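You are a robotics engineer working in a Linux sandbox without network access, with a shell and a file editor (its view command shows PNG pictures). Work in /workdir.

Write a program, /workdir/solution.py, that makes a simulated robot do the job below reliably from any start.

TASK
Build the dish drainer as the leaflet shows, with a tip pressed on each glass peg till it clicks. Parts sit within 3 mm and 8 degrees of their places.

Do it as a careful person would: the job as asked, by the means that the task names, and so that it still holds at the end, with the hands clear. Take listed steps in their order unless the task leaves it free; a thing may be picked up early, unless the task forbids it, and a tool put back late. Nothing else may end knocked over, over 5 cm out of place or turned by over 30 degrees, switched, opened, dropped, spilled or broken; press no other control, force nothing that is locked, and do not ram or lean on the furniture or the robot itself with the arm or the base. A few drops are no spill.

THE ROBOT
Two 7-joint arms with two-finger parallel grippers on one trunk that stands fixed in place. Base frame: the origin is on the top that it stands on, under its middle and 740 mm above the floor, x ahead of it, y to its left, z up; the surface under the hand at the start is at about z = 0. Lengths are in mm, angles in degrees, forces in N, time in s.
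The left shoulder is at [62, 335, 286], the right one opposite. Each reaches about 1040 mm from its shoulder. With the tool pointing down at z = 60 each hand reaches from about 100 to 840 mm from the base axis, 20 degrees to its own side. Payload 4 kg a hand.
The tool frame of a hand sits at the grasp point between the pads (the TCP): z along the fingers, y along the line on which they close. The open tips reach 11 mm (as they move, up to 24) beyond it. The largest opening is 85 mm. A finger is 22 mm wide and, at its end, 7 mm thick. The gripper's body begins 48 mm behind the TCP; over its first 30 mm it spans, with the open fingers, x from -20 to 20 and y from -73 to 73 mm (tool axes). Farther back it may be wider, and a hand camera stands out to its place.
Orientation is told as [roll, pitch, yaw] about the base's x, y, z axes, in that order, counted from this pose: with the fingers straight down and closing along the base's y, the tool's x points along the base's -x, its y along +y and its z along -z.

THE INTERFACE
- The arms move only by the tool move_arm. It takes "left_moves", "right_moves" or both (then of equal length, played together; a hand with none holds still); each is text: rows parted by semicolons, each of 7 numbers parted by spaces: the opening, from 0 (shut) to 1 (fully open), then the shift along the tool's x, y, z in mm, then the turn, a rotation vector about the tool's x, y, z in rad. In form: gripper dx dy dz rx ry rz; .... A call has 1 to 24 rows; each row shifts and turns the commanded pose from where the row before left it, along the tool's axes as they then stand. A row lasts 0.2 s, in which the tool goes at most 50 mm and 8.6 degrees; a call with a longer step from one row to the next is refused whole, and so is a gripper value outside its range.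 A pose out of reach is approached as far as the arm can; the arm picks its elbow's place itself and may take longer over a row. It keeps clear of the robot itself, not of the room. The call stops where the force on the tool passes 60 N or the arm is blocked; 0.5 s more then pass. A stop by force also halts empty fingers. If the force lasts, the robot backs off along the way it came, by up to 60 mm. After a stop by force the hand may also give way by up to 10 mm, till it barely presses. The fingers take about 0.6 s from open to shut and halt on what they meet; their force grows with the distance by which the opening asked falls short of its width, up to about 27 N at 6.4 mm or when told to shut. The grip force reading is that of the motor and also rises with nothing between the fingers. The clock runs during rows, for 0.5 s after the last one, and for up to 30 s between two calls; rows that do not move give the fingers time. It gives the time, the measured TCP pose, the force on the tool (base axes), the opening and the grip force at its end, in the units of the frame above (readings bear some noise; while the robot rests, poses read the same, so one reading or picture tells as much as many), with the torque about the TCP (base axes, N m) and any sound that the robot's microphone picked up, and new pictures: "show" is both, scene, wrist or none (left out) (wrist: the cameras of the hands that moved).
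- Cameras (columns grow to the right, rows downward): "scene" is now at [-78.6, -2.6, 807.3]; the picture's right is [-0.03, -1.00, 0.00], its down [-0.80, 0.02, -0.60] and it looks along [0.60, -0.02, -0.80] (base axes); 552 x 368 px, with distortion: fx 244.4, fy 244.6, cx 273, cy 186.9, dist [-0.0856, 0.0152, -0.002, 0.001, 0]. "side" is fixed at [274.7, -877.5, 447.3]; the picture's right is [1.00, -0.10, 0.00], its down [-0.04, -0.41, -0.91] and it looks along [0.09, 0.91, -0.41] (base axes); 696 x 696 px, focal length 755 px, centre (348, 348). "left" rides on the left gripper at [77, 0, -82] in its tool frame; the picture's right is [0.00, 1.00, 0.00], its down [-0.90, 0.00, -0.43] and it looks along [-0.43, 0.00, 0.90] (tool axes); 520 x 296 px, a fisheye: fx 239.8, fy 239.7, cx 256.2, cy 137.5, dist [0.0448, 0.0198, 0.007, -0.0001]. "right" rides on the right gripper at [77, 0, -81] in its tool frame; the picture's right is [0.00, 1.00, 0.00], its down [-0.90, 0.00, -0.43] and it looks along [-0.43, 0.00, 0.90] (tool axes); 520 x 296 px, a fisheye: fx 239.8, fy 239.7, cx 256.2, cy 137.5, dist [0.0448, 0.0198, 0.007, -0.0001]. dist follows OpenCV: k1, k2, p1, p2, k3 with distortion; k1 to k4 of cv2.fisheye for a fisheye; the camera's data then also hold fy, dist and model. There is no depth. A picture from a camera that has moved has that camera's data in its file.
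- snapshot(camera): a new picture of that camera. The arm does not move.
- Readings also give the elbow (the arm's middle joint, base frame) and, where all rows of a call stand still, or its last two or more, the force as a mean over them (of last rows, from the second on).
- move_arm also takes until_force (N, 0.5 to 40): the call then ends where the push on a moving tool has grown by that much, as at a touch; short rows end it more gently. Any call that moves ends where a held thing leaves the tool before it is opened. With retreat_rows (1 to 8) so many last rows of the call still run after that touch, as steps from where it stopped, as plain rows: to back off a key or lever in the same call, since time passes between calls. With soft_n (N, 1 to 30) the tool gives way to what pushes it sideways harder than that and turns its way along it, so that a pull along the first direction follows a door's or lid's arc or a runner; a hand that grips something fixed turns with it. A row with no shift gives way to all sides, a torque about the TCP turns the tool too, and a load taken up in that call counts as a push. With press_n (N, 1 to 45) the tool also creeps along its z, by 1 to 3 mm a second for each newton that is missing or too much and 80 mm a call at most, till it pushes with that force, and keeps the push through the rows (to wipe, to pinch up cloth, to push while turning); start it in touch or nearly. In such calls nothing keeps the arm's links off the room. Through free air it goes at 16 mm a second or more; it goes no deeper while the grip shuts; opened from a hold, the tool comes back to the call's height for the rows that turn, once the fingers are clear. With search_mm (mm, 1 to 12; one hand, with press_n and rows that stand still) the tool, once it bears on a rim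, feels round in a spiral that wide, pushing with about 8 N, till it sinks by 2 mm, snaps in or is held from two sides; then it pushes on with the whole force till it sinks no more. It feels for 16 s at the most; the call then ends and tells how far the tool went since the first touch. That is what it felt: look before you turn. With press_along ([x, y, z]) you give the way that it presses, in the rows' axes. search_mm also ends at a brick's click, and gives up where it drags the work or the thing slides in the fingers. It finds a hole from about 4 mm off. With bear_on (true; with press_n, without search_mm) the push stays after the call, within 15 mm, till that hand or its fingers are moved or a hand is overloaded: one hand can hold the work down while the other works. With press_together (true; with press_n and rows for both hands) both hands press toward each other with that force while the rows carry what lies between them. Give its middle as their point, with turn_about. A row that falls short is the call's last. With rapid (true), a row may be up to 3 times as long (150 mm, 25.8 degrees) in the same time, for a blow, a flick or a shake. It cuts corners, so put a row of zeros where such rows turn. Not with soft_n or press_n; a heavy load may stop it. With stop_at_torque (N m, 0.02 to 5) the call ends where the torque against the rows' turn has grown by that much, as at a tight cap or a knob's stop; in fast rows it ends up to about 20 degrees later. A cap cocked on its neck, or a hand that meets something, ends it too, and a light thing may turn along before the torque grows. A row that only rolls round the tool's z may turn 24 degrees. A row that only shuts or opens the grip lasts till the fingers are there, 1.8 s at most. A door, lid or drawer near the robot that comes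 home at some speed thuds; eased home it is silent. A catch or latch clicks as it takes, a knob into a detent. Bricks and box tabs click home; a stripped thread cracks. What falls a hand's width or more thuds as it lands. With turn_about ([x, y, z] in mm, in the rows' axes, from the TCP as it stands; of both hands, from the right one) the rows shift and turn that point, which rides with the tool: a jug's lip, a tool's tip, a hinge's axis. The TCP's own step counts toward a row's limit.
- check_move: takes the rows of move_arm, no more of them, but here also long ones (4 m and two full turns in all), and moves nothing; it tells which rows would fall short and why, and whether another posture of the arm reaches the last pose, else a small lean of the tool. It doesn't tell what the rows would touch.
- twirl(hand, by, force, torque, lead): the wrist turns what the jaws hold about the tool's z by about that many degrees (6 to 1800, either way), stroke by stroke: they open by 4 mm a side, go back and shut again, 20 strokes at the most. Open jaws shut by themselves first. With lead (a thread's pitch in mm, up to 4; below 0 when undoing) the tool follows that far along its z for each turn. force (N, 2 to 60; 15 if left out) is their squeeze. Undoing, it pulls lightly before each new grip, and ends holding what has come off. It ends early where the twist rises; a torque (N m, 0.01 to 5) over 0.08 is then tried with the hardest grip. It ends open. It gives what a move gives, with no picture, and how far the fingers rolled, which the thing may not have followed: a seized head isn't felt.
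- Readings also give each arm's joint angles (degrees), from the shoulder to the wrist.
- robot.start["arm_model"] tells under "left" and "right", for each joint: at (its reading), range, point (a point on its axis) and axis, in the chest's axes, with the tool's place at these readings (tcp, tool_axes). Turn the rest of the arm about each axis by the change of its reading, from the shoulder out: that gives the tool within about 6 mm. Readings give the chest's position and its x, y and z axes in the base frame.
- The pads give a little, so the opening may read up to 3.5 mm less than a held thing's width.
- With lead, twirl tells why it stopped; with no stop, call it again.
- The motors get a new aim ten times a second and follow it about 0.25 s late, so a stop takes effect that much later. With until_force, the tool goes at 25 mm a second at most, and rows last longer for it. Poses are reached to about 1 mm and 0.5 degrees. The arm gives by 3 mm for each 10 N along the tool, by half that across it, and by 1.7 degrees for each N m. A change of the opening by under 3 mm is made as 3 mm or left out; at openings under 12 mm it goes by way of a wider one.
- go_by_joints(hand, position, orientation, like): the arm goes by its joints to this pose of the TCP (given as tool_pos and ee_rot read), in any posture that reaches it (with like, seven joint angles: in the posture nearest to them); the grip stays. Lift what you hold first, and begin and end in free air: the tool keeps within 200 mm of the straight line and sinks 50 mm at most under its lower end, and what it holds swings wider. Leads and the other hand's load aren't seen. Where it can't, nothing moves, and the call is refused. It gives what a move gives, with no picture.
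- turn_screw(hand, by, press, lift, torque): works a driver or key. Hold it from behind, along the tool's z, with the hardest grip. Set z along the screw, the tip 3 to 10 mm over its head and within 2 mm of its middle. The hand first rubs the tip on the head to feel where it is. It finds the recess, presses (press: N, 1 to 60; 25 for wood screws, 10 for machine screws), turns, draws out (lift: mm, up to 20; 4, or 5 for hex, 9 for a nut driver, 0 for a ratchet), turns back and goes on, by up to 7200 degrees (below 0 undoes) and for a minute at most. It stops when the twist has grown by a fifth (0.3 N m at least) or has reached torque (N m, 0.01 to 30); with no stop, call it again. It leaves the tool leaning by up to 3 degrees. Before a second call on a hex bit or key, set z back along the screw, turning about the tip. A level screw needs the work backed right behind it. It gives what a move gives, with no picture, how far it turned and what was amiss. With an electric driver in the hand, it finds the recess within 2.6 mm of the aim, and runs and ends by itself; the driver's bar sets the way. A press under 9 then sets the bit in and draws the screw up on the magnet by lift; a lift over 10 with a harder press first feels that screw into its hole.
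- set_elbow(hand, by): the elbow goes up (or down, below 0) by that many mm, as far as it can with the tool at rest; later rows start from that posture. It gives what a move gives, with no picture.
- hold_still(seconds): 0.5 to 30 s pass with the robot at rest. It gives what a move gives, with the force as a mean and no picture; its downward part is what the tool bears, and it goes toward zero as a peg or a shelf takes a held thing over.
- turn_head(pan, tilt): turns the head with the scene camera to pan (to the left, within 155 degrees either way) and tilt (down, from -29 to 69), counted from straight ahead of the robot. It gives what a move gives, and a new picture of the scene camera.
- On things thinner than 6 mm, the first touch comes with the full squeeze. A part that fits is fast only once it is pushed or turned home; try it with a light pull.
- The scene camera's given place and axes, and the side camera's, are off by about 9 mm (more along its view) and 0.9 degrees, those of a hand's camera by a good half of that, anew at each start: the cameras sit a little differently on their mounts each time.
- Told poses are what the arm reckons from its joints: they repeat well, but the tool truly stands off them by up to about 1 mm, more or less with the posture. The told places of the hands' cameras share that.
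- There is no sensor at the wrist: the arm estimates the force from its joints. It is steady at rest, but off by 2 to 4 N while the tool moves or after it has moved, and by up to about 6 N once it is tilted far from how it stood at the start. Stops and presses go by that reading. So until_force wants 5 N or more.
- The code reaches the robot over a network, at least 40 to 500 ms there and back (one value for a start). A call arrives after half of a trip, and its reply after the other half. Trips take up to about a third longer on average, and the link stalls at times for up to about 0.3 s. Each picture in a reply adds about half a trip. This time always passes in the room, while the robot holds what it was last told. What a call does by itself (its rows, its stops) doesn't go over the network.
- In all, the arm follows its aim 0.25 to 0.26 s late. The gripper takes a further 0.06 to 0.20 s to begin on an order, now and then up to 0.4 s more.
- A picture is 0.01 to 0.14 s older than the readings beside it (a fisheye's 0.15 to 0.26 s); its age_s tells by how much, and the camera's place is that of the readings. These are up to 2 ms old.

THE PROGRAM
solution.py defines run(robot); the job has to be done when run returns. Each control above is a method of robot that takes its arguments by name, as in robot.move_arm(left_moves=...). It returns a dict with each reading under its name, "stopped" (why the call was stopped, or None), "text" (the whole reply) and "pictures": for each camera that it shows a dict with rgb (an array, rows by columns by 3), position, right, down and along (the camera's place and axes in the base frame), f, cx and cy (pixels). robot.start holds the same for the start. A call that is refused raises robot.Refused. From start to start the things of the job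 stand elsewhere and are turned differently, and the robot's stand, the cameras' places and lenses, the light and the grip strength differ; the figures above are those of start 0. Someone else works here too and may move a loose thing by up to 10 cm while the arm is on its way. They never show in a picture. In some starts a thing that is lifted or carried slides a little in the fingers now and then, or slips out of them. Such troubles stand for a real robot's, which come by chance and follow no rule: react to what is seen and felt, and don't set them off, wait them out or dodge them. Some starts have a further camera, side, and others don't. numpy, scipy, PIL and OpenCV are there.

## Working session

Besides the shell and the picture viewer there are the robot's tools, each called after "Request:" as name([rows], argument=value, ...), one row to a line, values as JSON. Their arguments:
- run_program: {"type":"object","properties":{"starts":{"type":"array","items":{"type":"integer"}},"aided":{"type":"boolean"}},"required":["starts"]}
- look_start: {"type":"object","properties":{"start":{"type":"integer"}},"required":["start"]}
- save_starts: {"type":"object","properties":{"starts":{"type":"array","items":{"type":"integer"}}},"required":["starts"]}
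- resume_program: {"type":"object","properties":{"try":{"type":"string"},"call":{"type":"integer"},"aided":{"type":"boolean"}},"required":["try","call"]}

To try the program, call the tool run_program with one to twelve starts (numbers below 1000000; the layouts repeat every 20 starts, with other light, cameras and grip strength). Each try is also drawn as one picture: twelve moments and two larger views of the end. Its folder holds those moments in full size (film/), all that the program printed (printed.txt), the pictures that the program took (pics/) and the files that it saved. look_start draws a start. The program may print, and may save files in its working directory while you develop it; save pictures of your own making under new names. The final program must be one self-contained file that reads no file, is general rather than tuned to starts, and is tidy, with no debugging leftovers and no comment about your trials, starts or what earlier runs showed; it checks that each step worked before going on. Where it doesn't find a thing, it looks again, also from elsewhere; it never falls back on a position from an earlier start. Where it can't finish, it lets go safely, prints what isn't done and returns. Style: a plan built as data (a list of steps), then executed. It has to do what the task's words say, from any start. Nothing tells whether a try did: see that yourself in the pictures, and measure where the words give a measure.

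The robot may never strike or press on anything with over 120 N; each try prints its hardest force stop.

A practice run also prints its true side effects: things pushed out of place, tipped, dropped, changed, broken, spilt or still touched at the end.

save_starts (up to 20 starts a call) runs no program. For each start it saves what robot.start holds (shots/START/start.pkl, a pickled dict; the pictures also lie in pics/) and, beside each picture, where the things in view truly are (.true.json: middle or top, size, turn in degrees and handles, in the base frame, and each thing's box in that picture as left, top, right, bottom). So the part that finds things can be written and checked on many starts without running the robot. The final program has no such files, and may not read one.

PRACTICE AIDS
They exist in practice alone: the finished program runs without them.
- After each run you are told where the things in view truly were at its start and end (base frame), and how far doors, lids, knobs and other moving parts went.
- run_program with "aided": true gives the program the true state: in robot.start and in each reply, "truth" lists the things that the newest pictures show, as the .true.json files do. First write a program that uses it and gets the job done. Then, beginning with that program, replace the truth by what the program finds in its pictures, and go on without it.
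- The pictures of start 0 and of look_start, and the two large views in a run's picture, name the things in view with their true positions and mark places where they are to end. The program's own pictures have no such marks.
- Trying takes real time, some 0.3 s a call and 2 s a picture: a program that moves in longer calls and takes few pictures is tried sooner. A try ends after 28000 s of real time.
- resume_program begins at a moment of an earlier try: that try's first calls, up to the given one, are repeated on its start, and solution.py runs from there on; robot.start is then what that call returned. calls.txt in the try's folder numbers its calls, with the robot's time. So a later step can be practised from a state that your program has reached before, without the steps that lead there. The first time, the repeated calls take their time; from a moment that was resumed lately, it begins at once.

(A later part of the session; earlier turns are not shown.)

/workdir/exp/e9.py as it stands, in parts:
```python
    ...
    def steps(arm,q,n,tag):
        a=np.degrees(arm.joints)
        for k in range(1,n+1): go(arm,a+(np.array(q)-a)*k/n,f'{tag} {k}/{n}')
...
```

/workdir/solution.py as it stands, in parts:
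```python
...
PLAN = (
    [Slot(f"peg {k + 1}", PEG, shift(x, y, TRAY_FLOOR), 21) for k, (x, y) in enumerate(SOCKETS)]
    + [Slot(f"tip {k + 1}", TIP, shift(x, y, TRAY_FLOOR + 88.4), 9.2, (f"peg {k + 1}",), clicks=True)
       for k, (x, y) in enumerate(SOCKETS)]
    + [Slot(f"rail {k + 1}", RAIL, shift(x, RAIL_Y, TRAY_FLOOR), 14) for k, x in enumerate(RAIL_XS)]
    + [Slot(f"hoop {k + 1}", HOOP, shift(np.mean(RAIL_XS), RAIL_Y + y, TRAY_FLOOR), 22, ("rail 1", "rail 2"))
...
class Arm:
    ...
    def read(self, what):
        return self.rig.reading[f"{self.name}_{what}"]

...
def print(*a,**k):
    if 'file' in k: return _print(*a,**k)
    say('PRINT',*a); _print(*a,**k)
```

```bash
cd /workdir && sed -n '/===== tip 4/,/===== tip 5/p' runs/022_start306/log.txt | cut -c1-165 | grep -v "mv 2 {}" | head -90
```

```text
[561s c252 r1506 p59] ===== tip 4
[564s c253 r1511 p59] job 0.0s tip[192.7, -21.6, 8.3] tilt90 yaw-180 d184 L0.44 None
[564s c253 r1512 p60] job 1.2s tip[200.6, -260.2, 9.9] tilt0 yaw0 d270 L0.26 left g14 cost1.55 pick tilt0 cam0 place tilt1 cam0
[573s c257 r1533 p63]   view 51 (2.7s) -tip[202.2, -260.9, 9.9] tilt0 yaw-0 d164 L0.26; +tip[202.3, -260.9, 9.9] tilt0 yaw-0 d164 L0.66;
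[584s c261 r1554 p63]   taken w 13.9 load [-0.3  0.  -0.5  0.   0.2  0. ]
[586s c262 r1561 p63]     mv 4 {} foot [-260.9 -257.2   18.1   -0.4    0.4   -0. ] F [-1.5  1.4 -0.4] w 13.9
[591s c265 r1580 p64]   align 52 load [ 0.1 -0.1  1.   0.  -3.1 -0. ] tool [-0.6 -0.5  0.6] ok 0.65
[594s c266 r1593 p64]     mv 4 {'until_force': 7} foot [ 0.2 -0.2 16.1 -0.1  0.1 -0. ] F [-2.1  0.6 -0.3] w 16.8
[595s c267 r1602 p65]   align 53 load [ 0.1 -0.  -0.   0.  -0.2 -0. ] tool [ 0.1  0.1 -0. ] ok 0.64
[598s c268 r1615 p65]     mv 6 {'until_force': 7} foot [ 0.6 -3.4 12.   0.1  0.1  0. ] F [-3.5 -0.4 -0.1] w 16.8
[600s c269 r1626 p65]     mv 12 {'until_force': 7} foot [ 0.8 -4.6  9.8  0.  -0.1 -0. ] F [-4.   1.4  1.4] w 16.8 stopped in row 8 (left hand): F
[600s c269 r1626 p65]   gauge [-0.4 -0.   0.6]
[603s c271 r1640 p65]   align 54 load [-0.  -0.1  0.1  0.  -0.2 -0. ] tool [-0.1 -0.3  0.4] ok 0.68
[606s c272 r1651 p65]     mv 4 {'until_force': 7} foot [-0.7 -0.2 11.7  0.1  0.1  0. ] F [-1.1  1.9 -2.3] w 16.8
[608s c273 r1663 p65]     mv 9 {'until_force': 7} foot [-1.3  0.   8.8  0.1 -0.  -0. ] F [-1.9  1.2  2. ] w 16.8 stopped in row 8 (left hand): F
[611s c275 r1677 p66]   align 55 load [ 0.   0.1  0.  -0.  -0.1  0. ] tool [-0.3 -0.   0.4] ok 0.62
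[613s c276 r1686 p66]     mv 3 {'until_force': 7} foot [-1.  -0.4 12.1 -0.2 -0.1  0. ] F [-0.7  0.4  1.5] w 16.8
[616s c277 r1700 p66]     mv 9 {'until_force': 7} foot [-1.1 -0.7  8.6 -0.2 -0.1  0. ] F [-0.8  1.2  1.3] w 16.8 stopped in row 9 (left hand): F
[618s c279 r1713 p67]   align 56 load [-0. -0. -0. -0.  0. -0.] tool [ 0.3  0.1 -0.2] ok 0.64
[621s c280 r1722 p67]     mv 2 {'until_force': 7} foot [ 0.3 -0.1 11.9 -0.1  0.  -0. ] F [-1.7  1.8 -0.9] w 16.8
[623s c281 r1735 p67]     mv 9 {'until_force': 7} foot [ 1.4  0.   8.7 -0.1  0.  -0. ] F [-1.6  2.2  2. ] w 16.8 stopped in row 9 (left hand): F
[626s c283 r1749 p67]   align 57 load [ 0.   0.  -0.  -0.   0.1  0. ] tool [ 0.   0.1 -0.4] ok 0.63
[628s c284 r1758 p68]     mv 2 {'until_force': 7} foot [-1.9 -0.1 11.5  0.2  0.   0. ] F [-0.9  0.7  0.7] w 16.8
[631s c285 r1771 p68]     mv 9 {'until_force': 7} foot [-1.   0.1  9.3 -0.  -0.   0. ] F [-1.5  0.8  3.9] w 16.8 stopped in row 9 (left hand): F
[634s c287 r1786 p68]   align 58 load [-0.  0.  0.  0. -0.  0.] tool [-0.1 -0.2  0. ] ok 0.57
[636s c288 r1796 p68]     mv 3 {'until_force': 7} foot [-1.  -0.6 11.4  0.2 -0.4 -0. ] F [-0.1  1.5  0.4] w 16.8
[639s c289 r1806 p68]     mv 9 {'until_force': 7} foot [-0.3 -1.4  9.1  0.1 -0.6 -0. ] F [-0.6  0.9 -0.1] w 16.8 stopped in row 9 (left hand): F
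[641s c291 r1818 p69]   align 59 load [ 0. -0.  0.  0. -0. -0.] tool [ 0.2  0.  -0. ] ok 0.67
[644s c292 r1827 p69]     mv 4 {'until_force': 7} foot [-0.4  0.8 11.6 -0.   0.2 -0. ] F [-1.4  0.4 -1.9] w 16.8
[646s c293 r1838 p69]     mv 9 {'until_force': 7} foot [ 0.1  0.2  9.1 -0.3 -0.2  0. ] F [-0.6  0.7 -0.3] w 16.8 stopped in row 9 (left hand): F
[649s c295 r1851 p70]   align 60 load [-0. -0. -0. -0.  0. -0.] tool [ 0.2  0.2 -0.1] ok 0.59
[652s c296 r1859 p70]     mv 3 {'until_force': 7} foot [ 1.1 -0.2 11.8 -0.4 -0.1  0. ] F [-1.3 -0.1  0.5] w 16.8
[654s c297 r1871 p70]     mv 9 {'until_force': 7} foot [ 2.4 -1.1  9.1 -0.5 -0.4  0. ] F [-4.6  1.1  1.8] w 16.8 stopped in row 9 (left hand): F
[657s c299 r1884 p70]   align 61 load [-0.  0. -0.  0. -0.  0.] tool [-0.1  0.2 -0.1] ok 0.70
[659s c300 r1891 p70]     mv 3 {'until_force': 7} foot [-3.   0.2 11.7  0.1  0.   0. ] F [-1.5  0.7 -0.9] w 16.8
[662s c301 r1903 p70]     mv 9 {'until_force': 7} foot [-3.  -0.5  9.2  0.1  0.   0. ] F [-1.7  2.5  0.1] w 16.8 stopped in row 9 (left hand): F
[664s c303 r1916 p71]   align 62 load [0.  0.  0.  0.  0.1 0. ] tool [0.  0.2 0.2] ok 0.59
[667s c304 r1924 p71]     mv 4 {'until_force': 7} foot [-1.  -2.  11.8  0.1 -0.5 -0. ] F [-2.7 -0.4 -1.7] w 16.8
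[669s c305 r1933 p71]     mv 9 {'until_force': 7} foot [-0.3 -3.   9.2  0.1 -0.5 -0. ] F [-3.1  1.2  1. ] w 16.8 stopped in row 7 (left hand): F
[672s c307 r1946 p71]   align 63 load [ 0. -0. -0.  0.  0. -0.] tool [0.3 0.1 0.2] ok 0.71
[674s c308 r1956 p71]     mv 5 {'until_force': 7} foot [-1.4  2.6 11.   0.2  0.   0. ] F [-2.2 -0.6 -0.2] w 16.8
[677s c309 r1966 p71]     mv 8 {'until_force': 7} foot [-0.3  2.4  9.1  0.2  0.   0. ] F [-3.1  0.5  2.5] w 16.8 stopped in row 8 (left hand): F
[680s c311 r1978 p72]   align 64 load [-0.   0.  -0.  -0.1  0.1  0. ] tool [-0.1 -0.   0.1] ok 0.58
[682s c312 r1987 p72]     mv 5 {'until_force': 7} foot [ 0.5 -1.5 11.2  0.2  0.4  0. ] F [-1.8  1.2  0.4] w 16.8
[685s c313 r1996 p72]     mv 9 {'until_force': 7} foot [ 1.2 -2.3  9.3  0.1  0.1  0. ] F [-2.   0.1  2. ] w 16.8 stopped in row 8 (left hand): F
[687s c315 r2007 p73]   align 65 load [ 0.  -0.   0.   0.1 -0.2 -0. ] tool [0.2 0.  0.2] ok 0.62
[690s c316 r2019 p73]     mv 4 {'until_force': 7} foot [ 0.9  1.7 11.5  0.1  0.5  0. ] F [-1.6  1.  -1.3] w 16.8
[692s c317 r2027 p73]     mv 9 {'until_force': 7} foot [1.8 2.1 9.  0.4 0.1 0. ] F [-2.2 -1.1  1.1] w 16.8 stopped in row 7 (left hand): F
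[695s c319 r2038 p74]   align 66 load [-0.   0.  -0.  -0.   0.1  0. ] tool [-0.3  0.   0.2] ok 0.66
[698s c320 r2049 p74]     mv 5 {'until_force': 7} foot [-3.5 -2.4 12.4  0.4 -0.1 -0. ] F [-0.4  0.7 -0.1] w 16.8
[700s c321 r2061 p74]     mv 10 {'until_force': 7} foot [-2.  -3.   9.3  0.3 -0.4 -0. ] F [-2.1 -0.4  0.6] w 16.8 stopped in row 10 (left hand): F
[703s c323 r2072 p74]   align 67 load [ 0.   0.  -0.   0.1  0.1  0. ] tool [ 0.1 -0.2  0.1] ok 0.67
[706s c324 r2078 p74]     mv 5 {'until_force': 7} foot [-2.6  1.1 11.9  0.  -0.2 -0. ] F [-1.1  2.2 -0.4] w 16.8
[708s c325 r2088 p74]     mv 9 {'until_force': 7} foot [-2.6  1.2  9.3 -0.3 -0.3  0. ] F [-2.   0.9  0.9] w 16.8 stopped in row 9 (left hand): F
[710s c326 r2091 p74] PRINT tip 4: the peg tip does not go in
[710s c326 r2095 p78]   SET_DOWN [371.  76.  52.]
[720s c330 r2118 p79]   align 68 load [ 0.   0.   0.1 -0.1 -0.3 -0. ] tool [ 0.  -0.1  0.3] ok 0.58
[726s c332 r2129 p79]     ! move_arm stopped in row 15 (left hand): the force on the tool changed by as much as was asked; the commanded pose now lies on the row's l
[740s c341 r2164 p84]   view 69 (13.5s)
[746s c342 r2170 p85] job 0.4s tip[376.0, 73.5, 30.1] tilt0 yaw-210 d190 L0.41 left g0 cost0.56 pick tilt0 cam-30 place tilt1 cam0
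[756s c347 r2186 p88]   view 70 (4.1s)
[766s c351 r2199 p88]   taken w 13.7 load [ 0.1  0.   0.4  0.  -0.   0. ]
[768s c352 r2203 p88]     mv 3 {} foot [-84.7  75.2  17.6  -0.1   1.4  -0. ] F [-0.8  0.7 -1.2] w 13.7
[773s c355 r2215 p88]   align 71 load [-0.4 -0.1  0.3  0.  -1.   0. ] tool [-0.9  0.4 -0.6] ok 0.56
[775s c356 r2221 p88]     mv 4 {'until_force': 7} foot [-0.5 -0.4 16.8 -0.1  0.3 -0. ] F [-1.5  0.2  2. ] w 16.8
[776s c357 r2226 p89]   align 72 load [ 0.1 -0.1 -0.3  0.   0.8  0. ] tool [ 0.6 -0.3  0.2] ok 0.58
[779s c358 r2235 p89]     mv 6 {'until_force': 7} foot [ 0.3 -3.7 12.5 -0.1 -0.3  0. ] F [-1.3  0.9  0. ] w 16.8
[782s c359 r2243 p89]     mv 13 {'until_force': 7} foot [ 1.3 -4.1  9.2 -0.1 -0.3  0. ] F [-2.2  1.   2.3] w 16.8 stopped in row 9 (left hand): F
[782s c359 r2243 p89]   gauge [ 0.  0. -0.]
[784s c361 r2253 p89]   align 73 load [ 0.  -0.1  0.1  0.1 -0.2  0. ] tool [-0.   0.2  0.1] ok 0.69
[787s c362 r2260 p89]     mv 4 {'until_force': 7} foot [-0.  -0.2 12.2 -0.  -0.4  0. ] F [-0.4  2.7 -0.4] w 16.8
[790s c363 r2271 p89]     mv 10 {'until_force': 7} foot [-0.  -0.7  5.6 -0.1 -0.5  0. ] F [-1.9  2.3  4.2] w 16.8
[791s c364 r2277 p89]     mv 3 {} foot [ 0.5 -0.9  4.3 -0.2 -0.6  0. ] F [-2.7 -0.2  7.5] w 16.8
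[793s c365 r2283 p89]     mv 3 {} foot [ 0.7 -0.8  3.8 -0.2 -0.6  0. ] F [-3.3  0.3  8.8] w 16.8
[794s c366 r2290 p89]     mv 3 {} foot [ 0.6 -0.1  2.8 -0.3 -0.7  0. ] F [-3.5  0.8 11.9] w 16.8
[796s c367 r2298 p89]     mv 3 {} foot [-0.7 -0.  -1.1 -0.1 -0.6  0. ] F [-1.6  2.   6.7] w 16.8 heard: snap
[797s c368 r2303 p89]     mv 1 {} foot [-0.6  0.3 -1.  -0.1 -0.4  0. ] F [-2.7  2.   5.7] w 16.8
[802s c371 r2316 p90]   misfit tip 4 [74] [-3.5  1.9] 1.0
[802s c371 r2316 p90] ===== tip 5
```

```bash
cd /workdir && for r in 319 311 315 312 316; do echo == $r; sed -n '/===== pot/,$p' runs/022_start$r/log.txt | cut -c1-135 | grep -v "view\|misfit" | awk '/===== divider/{d=1} d||/mv/' | tail -22 | grep -v "job\|taken"; done
```

```text
== 319
[1147s c593 r3078 p167]     mv 2 {} foot [ 2.8  2.4 23.7  5.9 -3.9  0.1] F [ 1.3 -1.2  2.1] w 56.0
[1149s c594 r3080 p167]     mv 6 {'until_force': 7} foot [ 3.4  2.6 16.4  5.9 -4.3 -0.4] F [ 2.3 -1.6  2.7] w 56.0
[1152s c595 r3091 p167]     mv 13 {} foot [-1.8 -0.9  9.6  0.2  0.1 -0.1] F [ 2.  -2.9  3.1] w 56.0
[1154s c596 r3097 p167]     mv 5 {'until_force': 7} foot [-1.5 -0.8  5.8 -0.2  0.1 -0.1] F [ 0.5 -1.4  2.5] w 56.0
[1156s c597 r3106 p167]     mv 8 {'until_force': 9} foot [-1.  -1.   0.1 -0.4 -0.2 -0.2] F [ 0.3 -2.1  4. ] w 56.0 stopped in row 8 (le
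[1156s c598 r3109 p167]     mv 1 {} foot [-1.  -0.9  0.7 -0.3 -0.1 -0.1] F [ 1.9 -2.1  2.8] w 56.0
[1160s c601 r3123 p172] ===== divider
[1179s c610 r3150 p173]     mv 3 {} foot [   2.8 -235.1   99.8   -0.5   -0.    -0.3] F [ 1.3 -2.   4.4] w 36.0
[1183s c612 r3157 p173]     mv 2 {} foot [ 0.7 -0.6 87.7 -0.1 -0.   0.1] F [-0.6 -3.1  2.4] w 36.0
[1184s c613 r3161 p174]   align 115 load [-0.8  0.3 -1.   0.9  0.4  0.1] tool [ 0.5 -0.4 -0.1] ok 0.73
[1187s c614 r3164 p174]     mv 4 {'until_force': 7} foot [ 0.6  0.6 80.2  0.5 -0.2 -0.3] F [ 1.6 -3.4  2.9] w 36.0
[1188s c615 r3168 p175]   align 116 load [-0.8 -0.1  1.2 -0.1  0.2 -0. ] tool [ 0.2  0.1 -0.5] ok 0.73
[1191s c616 r3172 p176]     mv 3 {'until_force': 7} foot [-0.9 -0.5 76.8 -0.4  0.1  0.1] F [ 2.2 -3.9  3.3] w 36.0
[1193s c617 r3175 p176]     mv 10 {'until_force': 7} foot [-0.6 -0.1 67.6 -0.4  0.1  0.1] F [ 2.5 -1.6  2.9] w 36.0
[1194s c618 r3176 p176]     mv 2 {'until_force': 9} foot [-0.5 -0.  64.9 -0.4  0.1  0.1] F [ 2.3 -3.2  0.7] w 36.0
[1200s c619 r3187 p176]     mv 24 {'until_force': 9} foot [-1.2 -0.4 28.8 -0.4  0.1  0.1] F [ 2.4 -2.9  2.5] w 36.0
[1205s c620 r3208 p176]     mv 24 {'until_force': 9} foot [-1.2 -0.5 -0.4 -0.2 -0.  -0. ] F [ 1.7 -0.7  5. ] w 36.0 stopped in row 24 (
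[1206s c621 r3211 p176]     mv 1 {} foot [-1.1 -0.5  0.5 -0.3  0.1 -0. ] F [ 1.4 -0.4  2.8] w 36.0
[1209s c624 r3221 p176] ===== REVIEW
[1249s c632 r3283 p192] PRINT The dish drainer is built.
== 311
[1120s c568 r3127 p153]     mv 2 {} foot [ 2.5  2.1 22.9  5.8 -3.7  0.3] F [-1.5 -0.2 -2.3] w 56.0
[1122s c569 r3130 p153]     mv 5 {'until_force': 7} foot [ 2.   3.1 15.7  6.2 -3.8 -0.2] F [-1.5  0.3 -0.6] w 56.0
[1125s c570 r3143 p153]     mv 13 {} foot [-0.8 -0.9 10.1  0.1 -0.6 -0.3] F [-1.4  2.3 -0.1] w 56.0
[1127s c571 r3153 p153]     mv 5 {'until_force': 7} foot [-0.8 -0.7  5.2 -0.1  0.1  0.1] F [ 0.7  1.  -0.4] w 56.0
[1129s c572 r3162 p154]     mv 8 {'until_force': 9} foot [-0.9 -0.8  1.1 -0.2  0.2  0.1] F [-0.8  1.6  0.3] w 56.0 stopped in row 8 (le
[1130s c573 r3165 p154]     mv 1 {} foot [-0.9 -0.8  1.3 -0.1  0.4  0. ] F [-1.   0.8  0.3] w 56.0
[1134s c576 r3178 p157] ===== divider
[1161s c586 r3215 p158]     mv 3 {} foot [   2.8 -232.    99.1   -0.1   -1.    -0.5] F [-2.9 -0.9 -1.6] w 36.0
[1165s c588 r3221 p158]     mv 2 {} foot [-1.  -0.8 87.8  0.1 -0.   0.3] F [-1.3  0.9 -2.3] w 36.0
[1166s c589 r3226 p159]   align 113 load [-1.4  0.2 -0.5 -0.   0.2 -0. ] tool [ 0.8 -0.6  0.5] ok 0.82
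[1169s c590 r3229 p159]     mv 4 {'until_force': 7} foot [-0.2 -0.3 80.4 -0.2  0.3  0.1] F [-0.9 -0.9 -0.6] w 36.0
[1170s c591 r3233 p161]   align 114 load [-0.4  0.1  0.5  0.1  0.1 -0.1] tool [ 0.5  0.2 -0.4] ok 0.74
[1173s c592 r3236 p161]     mv 4 {'until_force': 7} foot [ 0.4  0.8 77.  -0.1 -0.3 -0.3] F [-2.2  0.  -2.3] w 36.0
[1175s c593 r3240 p161]     mv 10 {'until_force': 7} foot [ 0.2 -0.1 67.9 -0.1 -0.3 -0.3] F [-1.4 -1.2  0.8] w 36.0
[1176s c594 r3242 p161]     mv 2 {'until_force': 9} foot [ 0.2  0.2 65.  -0.1 -0.3 -0.3] F [-0.8 -2.   0.8] w 36.0
[1182s c595 r3252 p161]     mv 24 {'until_force': 9} foot [-0.1  0.2 28.4 -0.1 -0.3 -0.3] F [-1.9 -0.5 -1.3] w 36.0
[1187s c596 r3267 p161]     mv 24 {'until_force': 9} foot [ 0.1  0.4 -0.  -0.1 -0.3 -0.3] F [-3.3 -0.7 -0.7] w 36.0 stopped in row 23 (
[1188s c597 r3272 p161]     mv 1 {} foot [ 0.1  0.4 -0.  -0.1 -0.3 -0.3] F [-3.1 -0.7 -0.8] w 36.0
[1192s c600 r3286 p162] ===== REVIEW
[1234s c608 r3344 p177] PRINT The dish drainer is built.
== 315
[1174s c573 r3109 p183]     mv 2 {} foot [ 3.3  2.5 23.   6.2 -4.2 -0.1] F [-1.9 -0.2  1.2] w 56.1
[1175s c574 r3112 p183]     mv 5 {'until_force': 7} foot [ 2.7  2.3 15.3  5.9 -4.  -0.3] F [-1.6 -0.3 -0.3] w 56.1
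[1179s c575 r3122 p183]     mv 13 {} foot [-1.5 -0.9 10.   0.2 -0.2  0. ] F [1.1 1.9 1.4] w 56.1
[1180s c576 r3128 p183]     mv 5 {'until_force': 7} foot [-1.5 -0.6  5.2  0.1  0.   0.2] F [0.7 0.8 1.3] w 56.1
[1182s c577 r3136 p183]     mv 8 {'until_force': 9} foot [-0.8 -0.9  0.6 -0.2 -0.1  0. ] F [-1.   1.7  1.7] w 56.1 stopped in row 8 (le
[1183s c578 r3139 p183]     mv 1 {} foot [-0.9 -0.9  0.8 -0.2  0.2  0.2] F [-0.1  0.5  1. ] w 56.1
[1187s c581 r3150 p188] ===== divider
[1208s c590 r3176 p188]     mv 3 {} foot [   3.6 -232.1   98.     0.3   -0.8   -0.3] F [-0.8  0.8  1.6] w 36.0
[1212s c592 r3181 p188]     mv 2 {} foot [ 0.8 -0.8 87.   0.  -0.4 -0.4] F [-0.4  0.8  0.8] w 36.0
[1213s c593 r3186 p190]   align 111 load [-1.1 -0.1 -0.6 -0.  -0.3  0. ] tool [ 1.  -0.5 -0.1] ok 0.67
[1215s c594 r3189 p190]     mv 4 {'until_force': 7} foot [ 0.1 -0.4 80.4 -0.1  0.   0. ] F [-1.7  1.1  1.4] w 36.0
[1216s c595 r3194 p191]   align 112 load [-0.8  0.   1.   0.2  0.2 -0. ] tool [ 0.4 -0.  -0.3] ok 0.71
[1220s c596 r3199 p191]     mv 3 {'until_force': 7} foot [-0.3 -0.2 76.7 -0.2  0.1  0. ] F [-0.3  0.8  1.1] w 36.0
[1222s c597 r3203 p191]     mv 9 {'until_force': 7} foot [-0.5 -0.4 67.6 -0.2  0.1  0. ] F [-1.7  0.9  0.1] w 36.0
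[1223s c598 r3206 p191]     mv 2 {'until_force': 9} foot [-0.6 -0.6 64.7 -0.2  0.1  0. ] F [-1.   1.6 -0.1] w 36.0
[1228s c599 r3220 p191]     mv 24 {'until_force': 9} foot [-1.  -0.5 28.2 -0.2  0.1  0. ] F [-0.4  1.1  1.2] w 36.0
[1234s c600 r3239 p191]     mv 24 {'until_force': 9} foot [-1.1 -1.1 -0.7 -0.2  0.1  0. ] F [-1.7  0.7  3.1] w 36.0 stopped in row 24 (
[1235s c601 r3243 p191]     mv 1 {} foot [-1.1 -1.1 -0.7 -0.2  0.1  0. ] F [-1.7  0.7  3. ] w 36.0
[1238s c604 r3254 p192] ===== REVIEW
[1277s c612 r3315 p210] PRINT The dish drainer is built.
== 312
[1314s c643 r3208 p198]     mv 3 {} foot [   4.2 -233.2   97.7   -0.1   -0.5    0.7] F [-0.5 -0.2 -1.2] w 36.0
[1318s c645 r3214 p198]     mv 2 {} foot [ 1.1 -1.  87.7 -0.2  0.1 -0.5] F [-1.6 -0.6  1.2] w 36.0
[1319s c646 r3218 p199]   align 119 load [-1.   0.3 -0.   0.5 -0.2 -0.1] tool [ 0.9 -1.2  0.3] ok 0.63
[1322s c647 r3222 p199]     mv 4 {'until_force': 7} foot [ 0.4 -0.1 81.2  0.3  0.  -0.2] F [-0.1 -0.5  1.1] w 36.0
[1323s c648 r3226 p201]   align 120 load [ 0.5 -0.1  0.7 -0.2 -0.4  0.1] tool [ 0.2 -0.2 -0.4] ok 0.69
[1326s c649 r3230 p201]     mv 4 {'until_force': 7} foot [-0.2 -0.3 76.5  0.1  0.  -0. ] F [-0.5 -0.4  1.4] w 36.0
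[1328s c650 r3235 p201]     mv 9 {'until_force': 7} foot [ 0.6  0.3 70.7  0.1  0.  -0. ] F [-0.4  0.1  0.7] w 36.0 stopped in row 9 (ri
[1330s c651 r3238 p201]     mv 3 {} foot [-0.2 -0.2 79.   0.1  0.  -0. ] F [-0.8  0.2 -1.2] w 36.0
[1331s c652 r3242 p202]   align 121 load [-0.2 -0.  -0.2 -0.   0.2 -0. ] tool [0.2 0.  0.1] ok 0.69
[1334s c653 r3246 p202]     mv 5 {'until_force': 7} foot [ 3.2  3.2 76.7 -0.1 -0.  -0. ] F [-1.9 -0.2  0.3] w 36.0
[1336s c654 r3251 p202]     mv 13 {'until_force': 7} foot [ 3.6  3.2 73.4 -0.1 -0.  -0. ] F [-2.1 -2.   2.6] w 36.0 stopped in row 8 (r
[1336s c654 r3251 p202]   gauge [ 0.1  0.  -0.3]
[1337s c655 r3254 p202]     mv 2 {} foot [ 3.4  3.3 78.7 -0.1 -0.  -0. ] F [-1.9 -1.1 -1.5] w 36.0
[1338s c656 r3258 p204]   align 122 load [-0.   0.1  0.   0.1 -0.  -0. ] tool [ 0.2  0.2 -0.3] ok 0.72
[1341s c657 r3262 p204]     mv 4 {'until_force': 7} foot [ 0.7 -0.1 76.7  0.   0.1  0.3] F [-2.1  0.2  1. ] w 36.0
[1344s c658 r3265 p204]     mv 10 {'until_force': 7} foot [-0.2 -0.  67.   0.   0.1  0.3] F [-1.9 -0.5  1.3] w 36.0
[1345s c659 r3266 p204]     mv 1 {'until_force': 9} foot [-0.3  0.1 66.1  0.   0.1  0.3] F [-3.3 -0.8  3.3] w 36.0
[1350s c660 r3280 p204]     mv 24 {'until_force': 9} foot [-0.3 -0.4 30.2  0.   0.1  0.3] F [-0.2 -2.8 -0.9] w 36.0
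[1355s c661 r3297 p204]     mv 24 {'until_force': 9} foot [-0.2 -0.5  0.1  0.1  0.   0.4] F [-2.9 -0.6  1.9] w 36.0 stopped in row 23 (
[1356s c662 r3300 p204]     mv 1 {} foot [-0.2 -0.5  0.1  0.1  0.   0.4] F [-2.8 -0.5  2.1] w 36.0
[1360s c665 r3309 p204] ===== REVIEW
[1396s c673 r3367 p220] PRINT The dish drainer is built.
== 316
[1180s c561 r2796 p160]     mv 2 {} foot [ 2.8  2.5 23.9  6.  -4.  -0.3] F [0.  2.  0.4] w 56.0
[1182s c562 r2798 p160]     mv 6 {'until_force': 7} foot [ 3.3  3.1 15.5  6.  -4.  -0.3] F [0.5 1.8 0.2] w 56.0
[1185s c563 r2814 p160]     mv 13 {} foot [ 0.3 -0.2  9.7 -0.1 -0.4 -0.1] F [1.4 2.6 0. ] w 56.0
[1187s c564 r2825 p160]     mv 5 {'until_force': 7} foot [ 0.  -0.5  6.5  0.1 -0.3 -0.1] F [2.6 5.3 2.6] w 56.0
[1189s c565 r2843 p160]     mv 8 {'until_force': 9} foot [ 0.  -0.5  0.7  0.2 -0.1 -0.1] F [1.5 3.5 2.5] w 56.0 stopped in row 8 (left 
[1190s c566 r2853 p160]     mv 1 {} foot [ 0.  -0.6  0.7  0.1 -0.1 -0.1] F [2.6 5.  2.2] w 56.0
[1195s c569 r2876 p166] ===== divider
[1217s c578 r2919 p166]     mv 3 {} foot [   5.1 -231.4   96.5    0.    -0.2   -0.3] F [-0.7  1.6  0.6] w 35.9
[1222s c580 r2926 p166]     mv 2 {} foot [-0.5  0.  86.9  0.   0.3  0.1] F [0.6 2.5 1.4] w 35.9
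[1223s c581 r2933 p168]   align 106 load [-0.5 -0.4 -0.5 -0.4  0.2 -0.2] tool [-0.2 -0.1 -0.4] ok 0.72
[1226s c582 r2937 p168]     mv 4 {'until_force': 7} foot [-0.7 -1.  80.2 -0.2  0.3 -0. ] F [-0.9  1.   0.7] w 35.9
[1227s c583 r2943 p169]   align 107 load [ 0.3 -0.1  1.  -0.  -0.4 -0.1] tool [ 0.3 -0.1 -0.4] ok 0.76
[1230s c584 r2947 p169]     mv 3 {'until_force': 7} foot [ 0.6  0.1 76.7  0.2 -0.1 -0.3] F [-0.8  2.2  0.8] w 35.9
[1233s c585 r2953 p169]     mv 10 {'until_force': 7} foot [-0.3  0.3 67.5  0.2 -0.1 -0.3] F [-0.2  2.2  0.9] w 35.9
[1234s c586 r2956 p169]     mv 2 {'until_force': 9} foot [ 0.1  0.1 64.6  0.2 -0.1 -0.3] F [0.  2.1 0.8] w 35.9
[1239s c587 r2976 p169]     mv 24 {'until_force': 9} foot [ 0.6  0.4 28.1  0.2 -0.1 -0.3] F [-1.2  3.1  0.8] w 35.9
[1245s c588 r3000 p169]     mv 24 {'until_force': 9} foot [ 0.4  1.2 -0.7  0.2 -0.1 -0.3] F [-0.7  1.6  1.9] w 35.9 stopped in row 24 (
[1246s c589 r3006 p169]     mv 1 {} foot [ 0.4  1.1 -0.7  0.2 -0.1 -0.3] F [-0.8  1.7  2.1] w 35.9
[1250s c592 r3018 p170] ===== REVIEW
[1290s c600 r3102 p187] PRINT The dish drainer is built.
```

```bash
cd /workdir && cat > mkfinal.py <<'EOF'
import glob
parts=[open(f).read().strip('\n') for f in sorted(glob.glob('src/[a-y]_*.py'))]
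open('solution.py','w').write('\n\n\n'.join(parts)+'\n')
EOF
python3 mkfinal.py && wc solution.py && awk 'length>120' solution.py | wc -l && (python3 -m pyflakes solution.py 2>&1 | head); head -30 solution.py; grep -n "open(\|pickle\|truth\|print(" solution.py; grep -n "^\s*#" solution.py | grep -v -- "------" | cut -c1-140
python3 - <<'EOF'
import ast,re
s=open('/workdir/solution.py').read(); t=ast.parse(s)
names=set()
for n in ast.walk(t):
    if isinstance(n,(ast.FunctionDef,ast.ClassDef)): names.add(n.name)
for n in t.body:
    if isinstance(n,ast.Assign):
        for x in ast.walk(n.targets[0]):
            if isinstance(x,ast.Name): names.add(x.id)
    if isinstance(n,(ast.Import,ast.ImportFrom)):
        for a in n.names: names.add(a.asname or a.name)
print('unused:',[n for n in names if len(re.findall(r'\b'+n+r'\b',s))<2])
EOF
```

```text
  2262  13581 113466 solution.py
0
python3.13: No module named pyflakes
import itertools
from collections import namedtuple

import cv2
import numpy as np
from scipy.optimize import linprog
from scipy.spatial.transform import Rotation

# ---------------------------------------------------------------- poses (4 x 4, mm)

X, Y, Z = np.eye(3)


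def unit(v):
    v = np.asarray(v, float)
    return v / (np.linalg.norm(v, axis=-1, keepdims=True) + 1e-12)


def pose(at=(0, 0, 0), axes=np.eye(3)):
    T = np.eye(4)
    T[:3, :3], T[:3, 3] = axes, at
    return T


def shift(x=0.0, y=0.0, z=0.0):
    return pose((x, y, z))


def turn(axis, degrees):
    return pose(axes=cv2.Rodrigues(np.asarray(axis, float) * np.radians(degrees))[0])
2154:                print(f"{slot.name}: {setback}")
2215:            print(setback)
2245:                print(setback)
2259:        print(setback)
2262:    print("Not done: " + ", ".join(undone) if undone else "The dish drainer is built.")
230:# The kit's frame lies on the table under the tray's middle, x toward the leaflet.
330:# T: the tool in the part's frame; play: degrees by which the part may stand askew about the tool's x.
401:# A hoop that lies flat is taken by a leg, best with the camera on the side of its feet (tilts below zero).
426:# place: the part's pose in the kit's frame; depth: how far it goes in; hosts: the steps whose parts take it.
535:# Shadows make brightness a poor guide, so colours are compared with most of it taken out.
1386:# A path is a list of tool poses, each with the fingers' opening there.
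1874:# Spots round its aim, across and along the fingers' closing line, at which a part is tried in turn.
1877:# The same for the divider: across and along its narrow slit, and degrees by which it is turned.
1881:# A tip between the fingers looks this much farther from the camera than it is.
1883:# How a part may have slid in the fingers: mm downward, and mm by which its far end has swung.
unused: ['run']
```

```bash
cd /workdir && cat src/g_looking.py
```

```text
# ---------------------------------------------------------------- looking about

CAMERA_AT, CAMERA_LOOKS = np.array([77, 0, -82]), np.array([-0.43, 0, 0.9])
HEAD_TURNS = [(0, 55), (25, 55), (-25, 55), (0, 40), (45, 45), (-45, 45)]
CALIBRATION_VIEWS = [(180, 15), (180, 35), (180, -12), (110, 10), (250, 10), (140, 30), (220, 30), (60, 15)]


def aimed(spot, distance, yaw, pitch):
    """The tool's pose that shows a spot in the middle of the hand's camera."""
    axes = (turn(Z, yaw) @ turn(Y, pitch) @ HAND_DOWN)[:3, :3]
    return pose(spot - axes @ (CAMERA_AT + distance * CAMERA_LOOKS), axes)


class Lookout:
    """Finds the kit, sets the cameras right, and searches for parts."""

    def __init__(self, rig, scene, mover):
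        self.rig, self.scene, self.mover = rig, scene, mover
        self.unseen, self.visits = np.zeros((0, 3)), []

    def kit_bodies(self):
        return [Body(TRAY, [self.scene.kit]), Body(BOARD, [self.scene.kit])]

    def find_kit(self):
        for pan, tilt in HEAD_TURNS:
            view = self.rig.head_view(pan, tilt)
            self.scene.kit = Frame(match_kit(view, placed(view.robot)), (20, 20, 0.5), (0.05, 0.05, 3))
            sight = self.scene.sight(view, self.kit_bodies())
            if agreement(fit([sight], view.chain, (6, 4, 2), 2.0)) > 0.55:
                self.scene.parts = self.scene.stocked()
                return
        raise Setback("the tray was not found")

    def calibrate(self, arm):
        """Finds how the hand's camera sits on the hand, from several views of the tray. Returns the views."""
        views, first = [], all(other.mount is None for other in self.rig.arms)
        self.mover.set_fingers(arm, FULL_OPENING)
        for yaw, pitch in CALIBRATION_VIEWS:
            path = [(aimed(carry(self.scene.kit.T, (0, 0, 25)), 270, yaw, pitch), FULL_OPENING)]
            reach = self.mover.reach(arm, roomy([Option(path, 0)], self.scene.obstacles()), arm.joints)
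            if reach is None:
                continue
            self.mover.go(reach)
            views.append(arm.look())
            if len(views) >= 4 and self.fit_camera(arm, views, first):
                return views
        raise Setback(f"the {arm.name} hand's camera could not be set right")

    def fit_camera(self, arm, views, first):
        start = match_kit(views[0], placed(views[0].robot)) if first else self.scene.kit.T
        kit = Frame(start, (15, 15, 1.5) if first else 0.6, (0.07, 0.07, 3) if first else 0.1)
        arm.mount.T = arm.mount.expected.copy()
        tray, board = Body(TRAY, [kit]), Body(BOARD, [kit])
        sights = [Sight(view, [tray, view.robot[0]], [board] + view.robot[1:]) for view in views]
        fit(sights, [kit, arm.mount], (14, 12, 8, 6), 5.0)
        edges = fit(sights, [kit, arm.mount] + [view.chain[0] for view in views], (4, 3, 2, 2))
        if agreement(edges) < 0.65:
            return False
        if first:
            self.scene.kit = Frame(kit.T)
            self.scene.parts = self.scene.stocked()
        arm.error = self.scene.kit.T @ inverse(kit.T)
        for view in views:
            view.chain[0].T = view.chain[0].expected = arm.error @ view.chain[0].T
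        return True

    def view_of(self, spot, distance):
        """A view of a spot by the hand that has it easiest, from a side from which it was not seen lately."""
        sides = [unit(eye - spot) for seen, eye in self.visits if np.linalg.norm(seen - spot) < 50][-3:]
        options = []
        for yaw, pitch, more in itertools.product(range(0, 360, 45), (18, -5, 40, -20), (0, 70)):
            T = aimed(spot, distance + more, yaw, pitch)
            stale = sum(max(0, 1 - np.linalg.norm(unit(carry(T, CAMERA_AT) - spot) - side) / 0.6) for side in sides)
            if self.shows(T, spot):
                options.append(Option([(T, FULL_OPENING)], 0.01 * abs(pitch - 18) + more / 100 + 3 * stale))
        for reach in self.mover.reaches(roomy(options, self.scene.obstacles(), TRAVEL_ROOM)):
            self.visits.append((spot, carry(reach.path[0][0], CAMERA_AT)))
            try:
                self.mover.set_fingers(reach.arm, FULL_OPENING)
                self.mover.go(reach)
            except Setback:
                continue
            return reach.arm.look()
        return None

    def shows(self, T, spot):
        """Whether nothing that is known stands in the line of sight."""
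        eye = carry(T, CAMERA_AT)
        return self.scene.obstacles().cast(eye, unit(spot - eye)[None])[0][0] > np.linalg.norm(spot - eye) - 50

    def take_in(self, view):
        self.scene.update(view)
        eye = view.T[:3, 3]
        distance = np.linalg.norm(self.unseen - eye, axis=1)
        free = placed(self.scene.sight(view, []).others).cast(eye, unit(self.unseen - eye))[0] > distance - 15
        self.unseen = self.unseen[~(free & view.inside(view.pixels(self.unseen), 12) & (distance < 460))]

    def table_spots(self):
        spots = carry(self.scene.kit.T, level_grid((-380, 200), (-680, 700), 30, 40).reshape(-1, 3))
        fixed = Model.joined([ROOM.at(self.scene.kit.T), TRUNK] + [arm.kin.column() for arm in self.rig.arms])
        return spots[(fixed.clearance(spots) > 10) & (spots[:, 0] > 0)]

    def next_spot(self, near, visited):
        """Where a missing part was glimpsed, or else the unseen stretch of the table that is nearest to a spot."""
        def promise(hint):
            visits = sum(np.linalg.norm(hint.spot - spot) < 60 for spot in visited)
            known = [part.kind.model.at(part.T) for part in self.scene.parts if part.kind.colour == hint.colour]
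            if len(self.scene.clutter) and hint.colour != TEAL:
                known.append(as_solids(self.scene.clutter))
            room = Model.joined(known).clearance(hint.spot[None])[0] if known else 60
            return hint.weight * 0.35 ** visits * np.clip(room / 40, 0.1, 1)

        colours = [kind.colour for kind in self.scene.missing()]
        best = max((hint for hint in self.scene.hints if hint.colour in colours), key=promise, default=None)
        if best and promise(best) > 0.2:
            return best.spot
        if not len(self.unseen):
            self.unseen = self.table_spots()
        weight = np.exp(-np.linalg.norm(self.unseen - near, axis=1) / 150)
        apart = np.linalg.norm(self.unseen[:, None] - self.unseen, axis=2)
        best = (np.exp(-(apart / 130) ** 2) @ weight).argmax()
        spot, self.unseen = self.unseen[best], self.unseen[apart[best] > 60]
        return spot

    def search(self, near, views=(), limit=24):
        """Looks over the table, outward from a spot, till every part is accounted for."""
        self.unseen, visited = self.table_spots(), []
        for view in views:
            self.take_in(view)
        while self.scene.missing() and len(visited) < limit:
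            spot = self.next_spot(near, visited)
            view = self.view_of(spot, 260)
            visited.append(spot)
            if view:
                self.take_in(view)
        self.scene.hints, self.scene.lost_near = [], None

    def inspect(self, part):
        """Close looks at a part, from other sides while it is not clear how it lies."""
        spot = part.middle
        for _ in range(3):
            view = self.view_of(spot, 190)
            if view:
                self.scene.update(view, part)
            part = next((other for other in self.scene.loose(part.kind)
                         if np.linalg.norm(other.middle - spot) < 0.4 * part.kind.size), None)
            if part is None or part.lead >= CLEAR_LEAD:
                break
        if part:
            part.lead = max(part.lead, 0)
            part.inspected = True

    def glance(self):
        """Checks from the head that the pot, which a hand could knock over, has not been moved."""
        for part in self.scene.loose(POT):
            middle = (part.middle + self.scene.kit.T[:3, 3]) / 2
            view = self.rig.head_view(round(np.degrees(np.arctan2(middle[1], middle[0] + 150))), 58)
            if agreement(fit([self.scene.sight(view, self.kit_bodies())], view.chain, (8, 4, 2), 2.0)) > 0.45:
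                self.scene.check_pot(view)

    def verify(self, part, views):
        """Marks a fitted part as home if it is seen seated. A doubt is settled by views from other sides."""
        views, slot, part.home = list(views), part.slot, False
        self.visits += [(part.middle, view.T[:3, 3]) for view in views]
        for more in (True, True, False):
            off = views and self.scene.misfit(part, views)
            if off and off[0] < SEATED and off[1] < 6:
                part.chain[0], part.home = Part.in_slot(slot, self.scene.goal(slot)).chain[0], part.fast
                self.scene.refine(part, views)
                return
            view = more and self.view_of(carry(part.T, (0, 0, part.kind.hull[:, 2].max() - 10)), 180)
            if view:
                self.scene.locate(view)
                views.append(view)
        if not off:
            self.scene.forget(part)
        elif not slot.clicks:
            part.slot = None
        raise Setback(f"the {slot.kind.name} is not seen seated")

    def overview(self):
        """Views of the whole drainer from a few sides."""
        views = [view for view in (self.view_of(carry(self.scene.kit.T, (0, 0, 70)), 260) for _ in range(3)) if view]
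        for view in views:
            self.scene.locate(view)
        return views

    def prepare(self):
        self.find_kit()
        arms = sorted(self.rig.arms, key=lambda arm: -arm.kin.foot[1])
        views = [view for arm in arms for view in self.calibrate(arm)]
        self.search(carry(self.scene.kit.T, (-180, 0, 30)), views)
```

```bash
cd /workdir && cat > e1.py <<'EOF'
p='src/a_geometry.py'; s=open(p).read()
if not s.startswith('"""'):
    open(p,'w').write('''"""Builds the dish drainer: pegs, their tips, rails, hoops, pot and divider, in the leaflet's order.

PLAN lists the steps. For each one a part is found by matching its model to the cameras' pictures, taken by the hand
that has it easiest, felt into its slot and then seen to be seated; a step that fails is tried again.
"""
'''+s)
EOF
python3 e1.py && python3 mkfinal.py && head -14 solution.py && awk 'length>120' solution.py | wc -l && python3 -c "exec(compile(open('solution.py').read(),'s','exec')); print(len(PLAN))" && cp solution.py bak/final_a.py && cp -r src bak/src_l && md5sum solution.py
```

```text
"""Builds the dish drainer: pegs, their tips, rails, hoops, pot and divider, in the leaflet's order.

PLAN lists the steps. For each one a part is found by matching its model to the cameras' pictures, taken by the hand
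that has it easiest, felt into its slot and then seen to be seated; a step that fails is tried again.
"""
import itertools
from collections import namedtuple

import cv2
import numpy as np
from scipy.optimize import linprog
from scipy.spatial.transform import Rotation

# ---------------------------------------------------------------- poses (4 x 4, mm)
0
20
a0e2c378b5c4682fa51c2a6f80429713  solution.py
```

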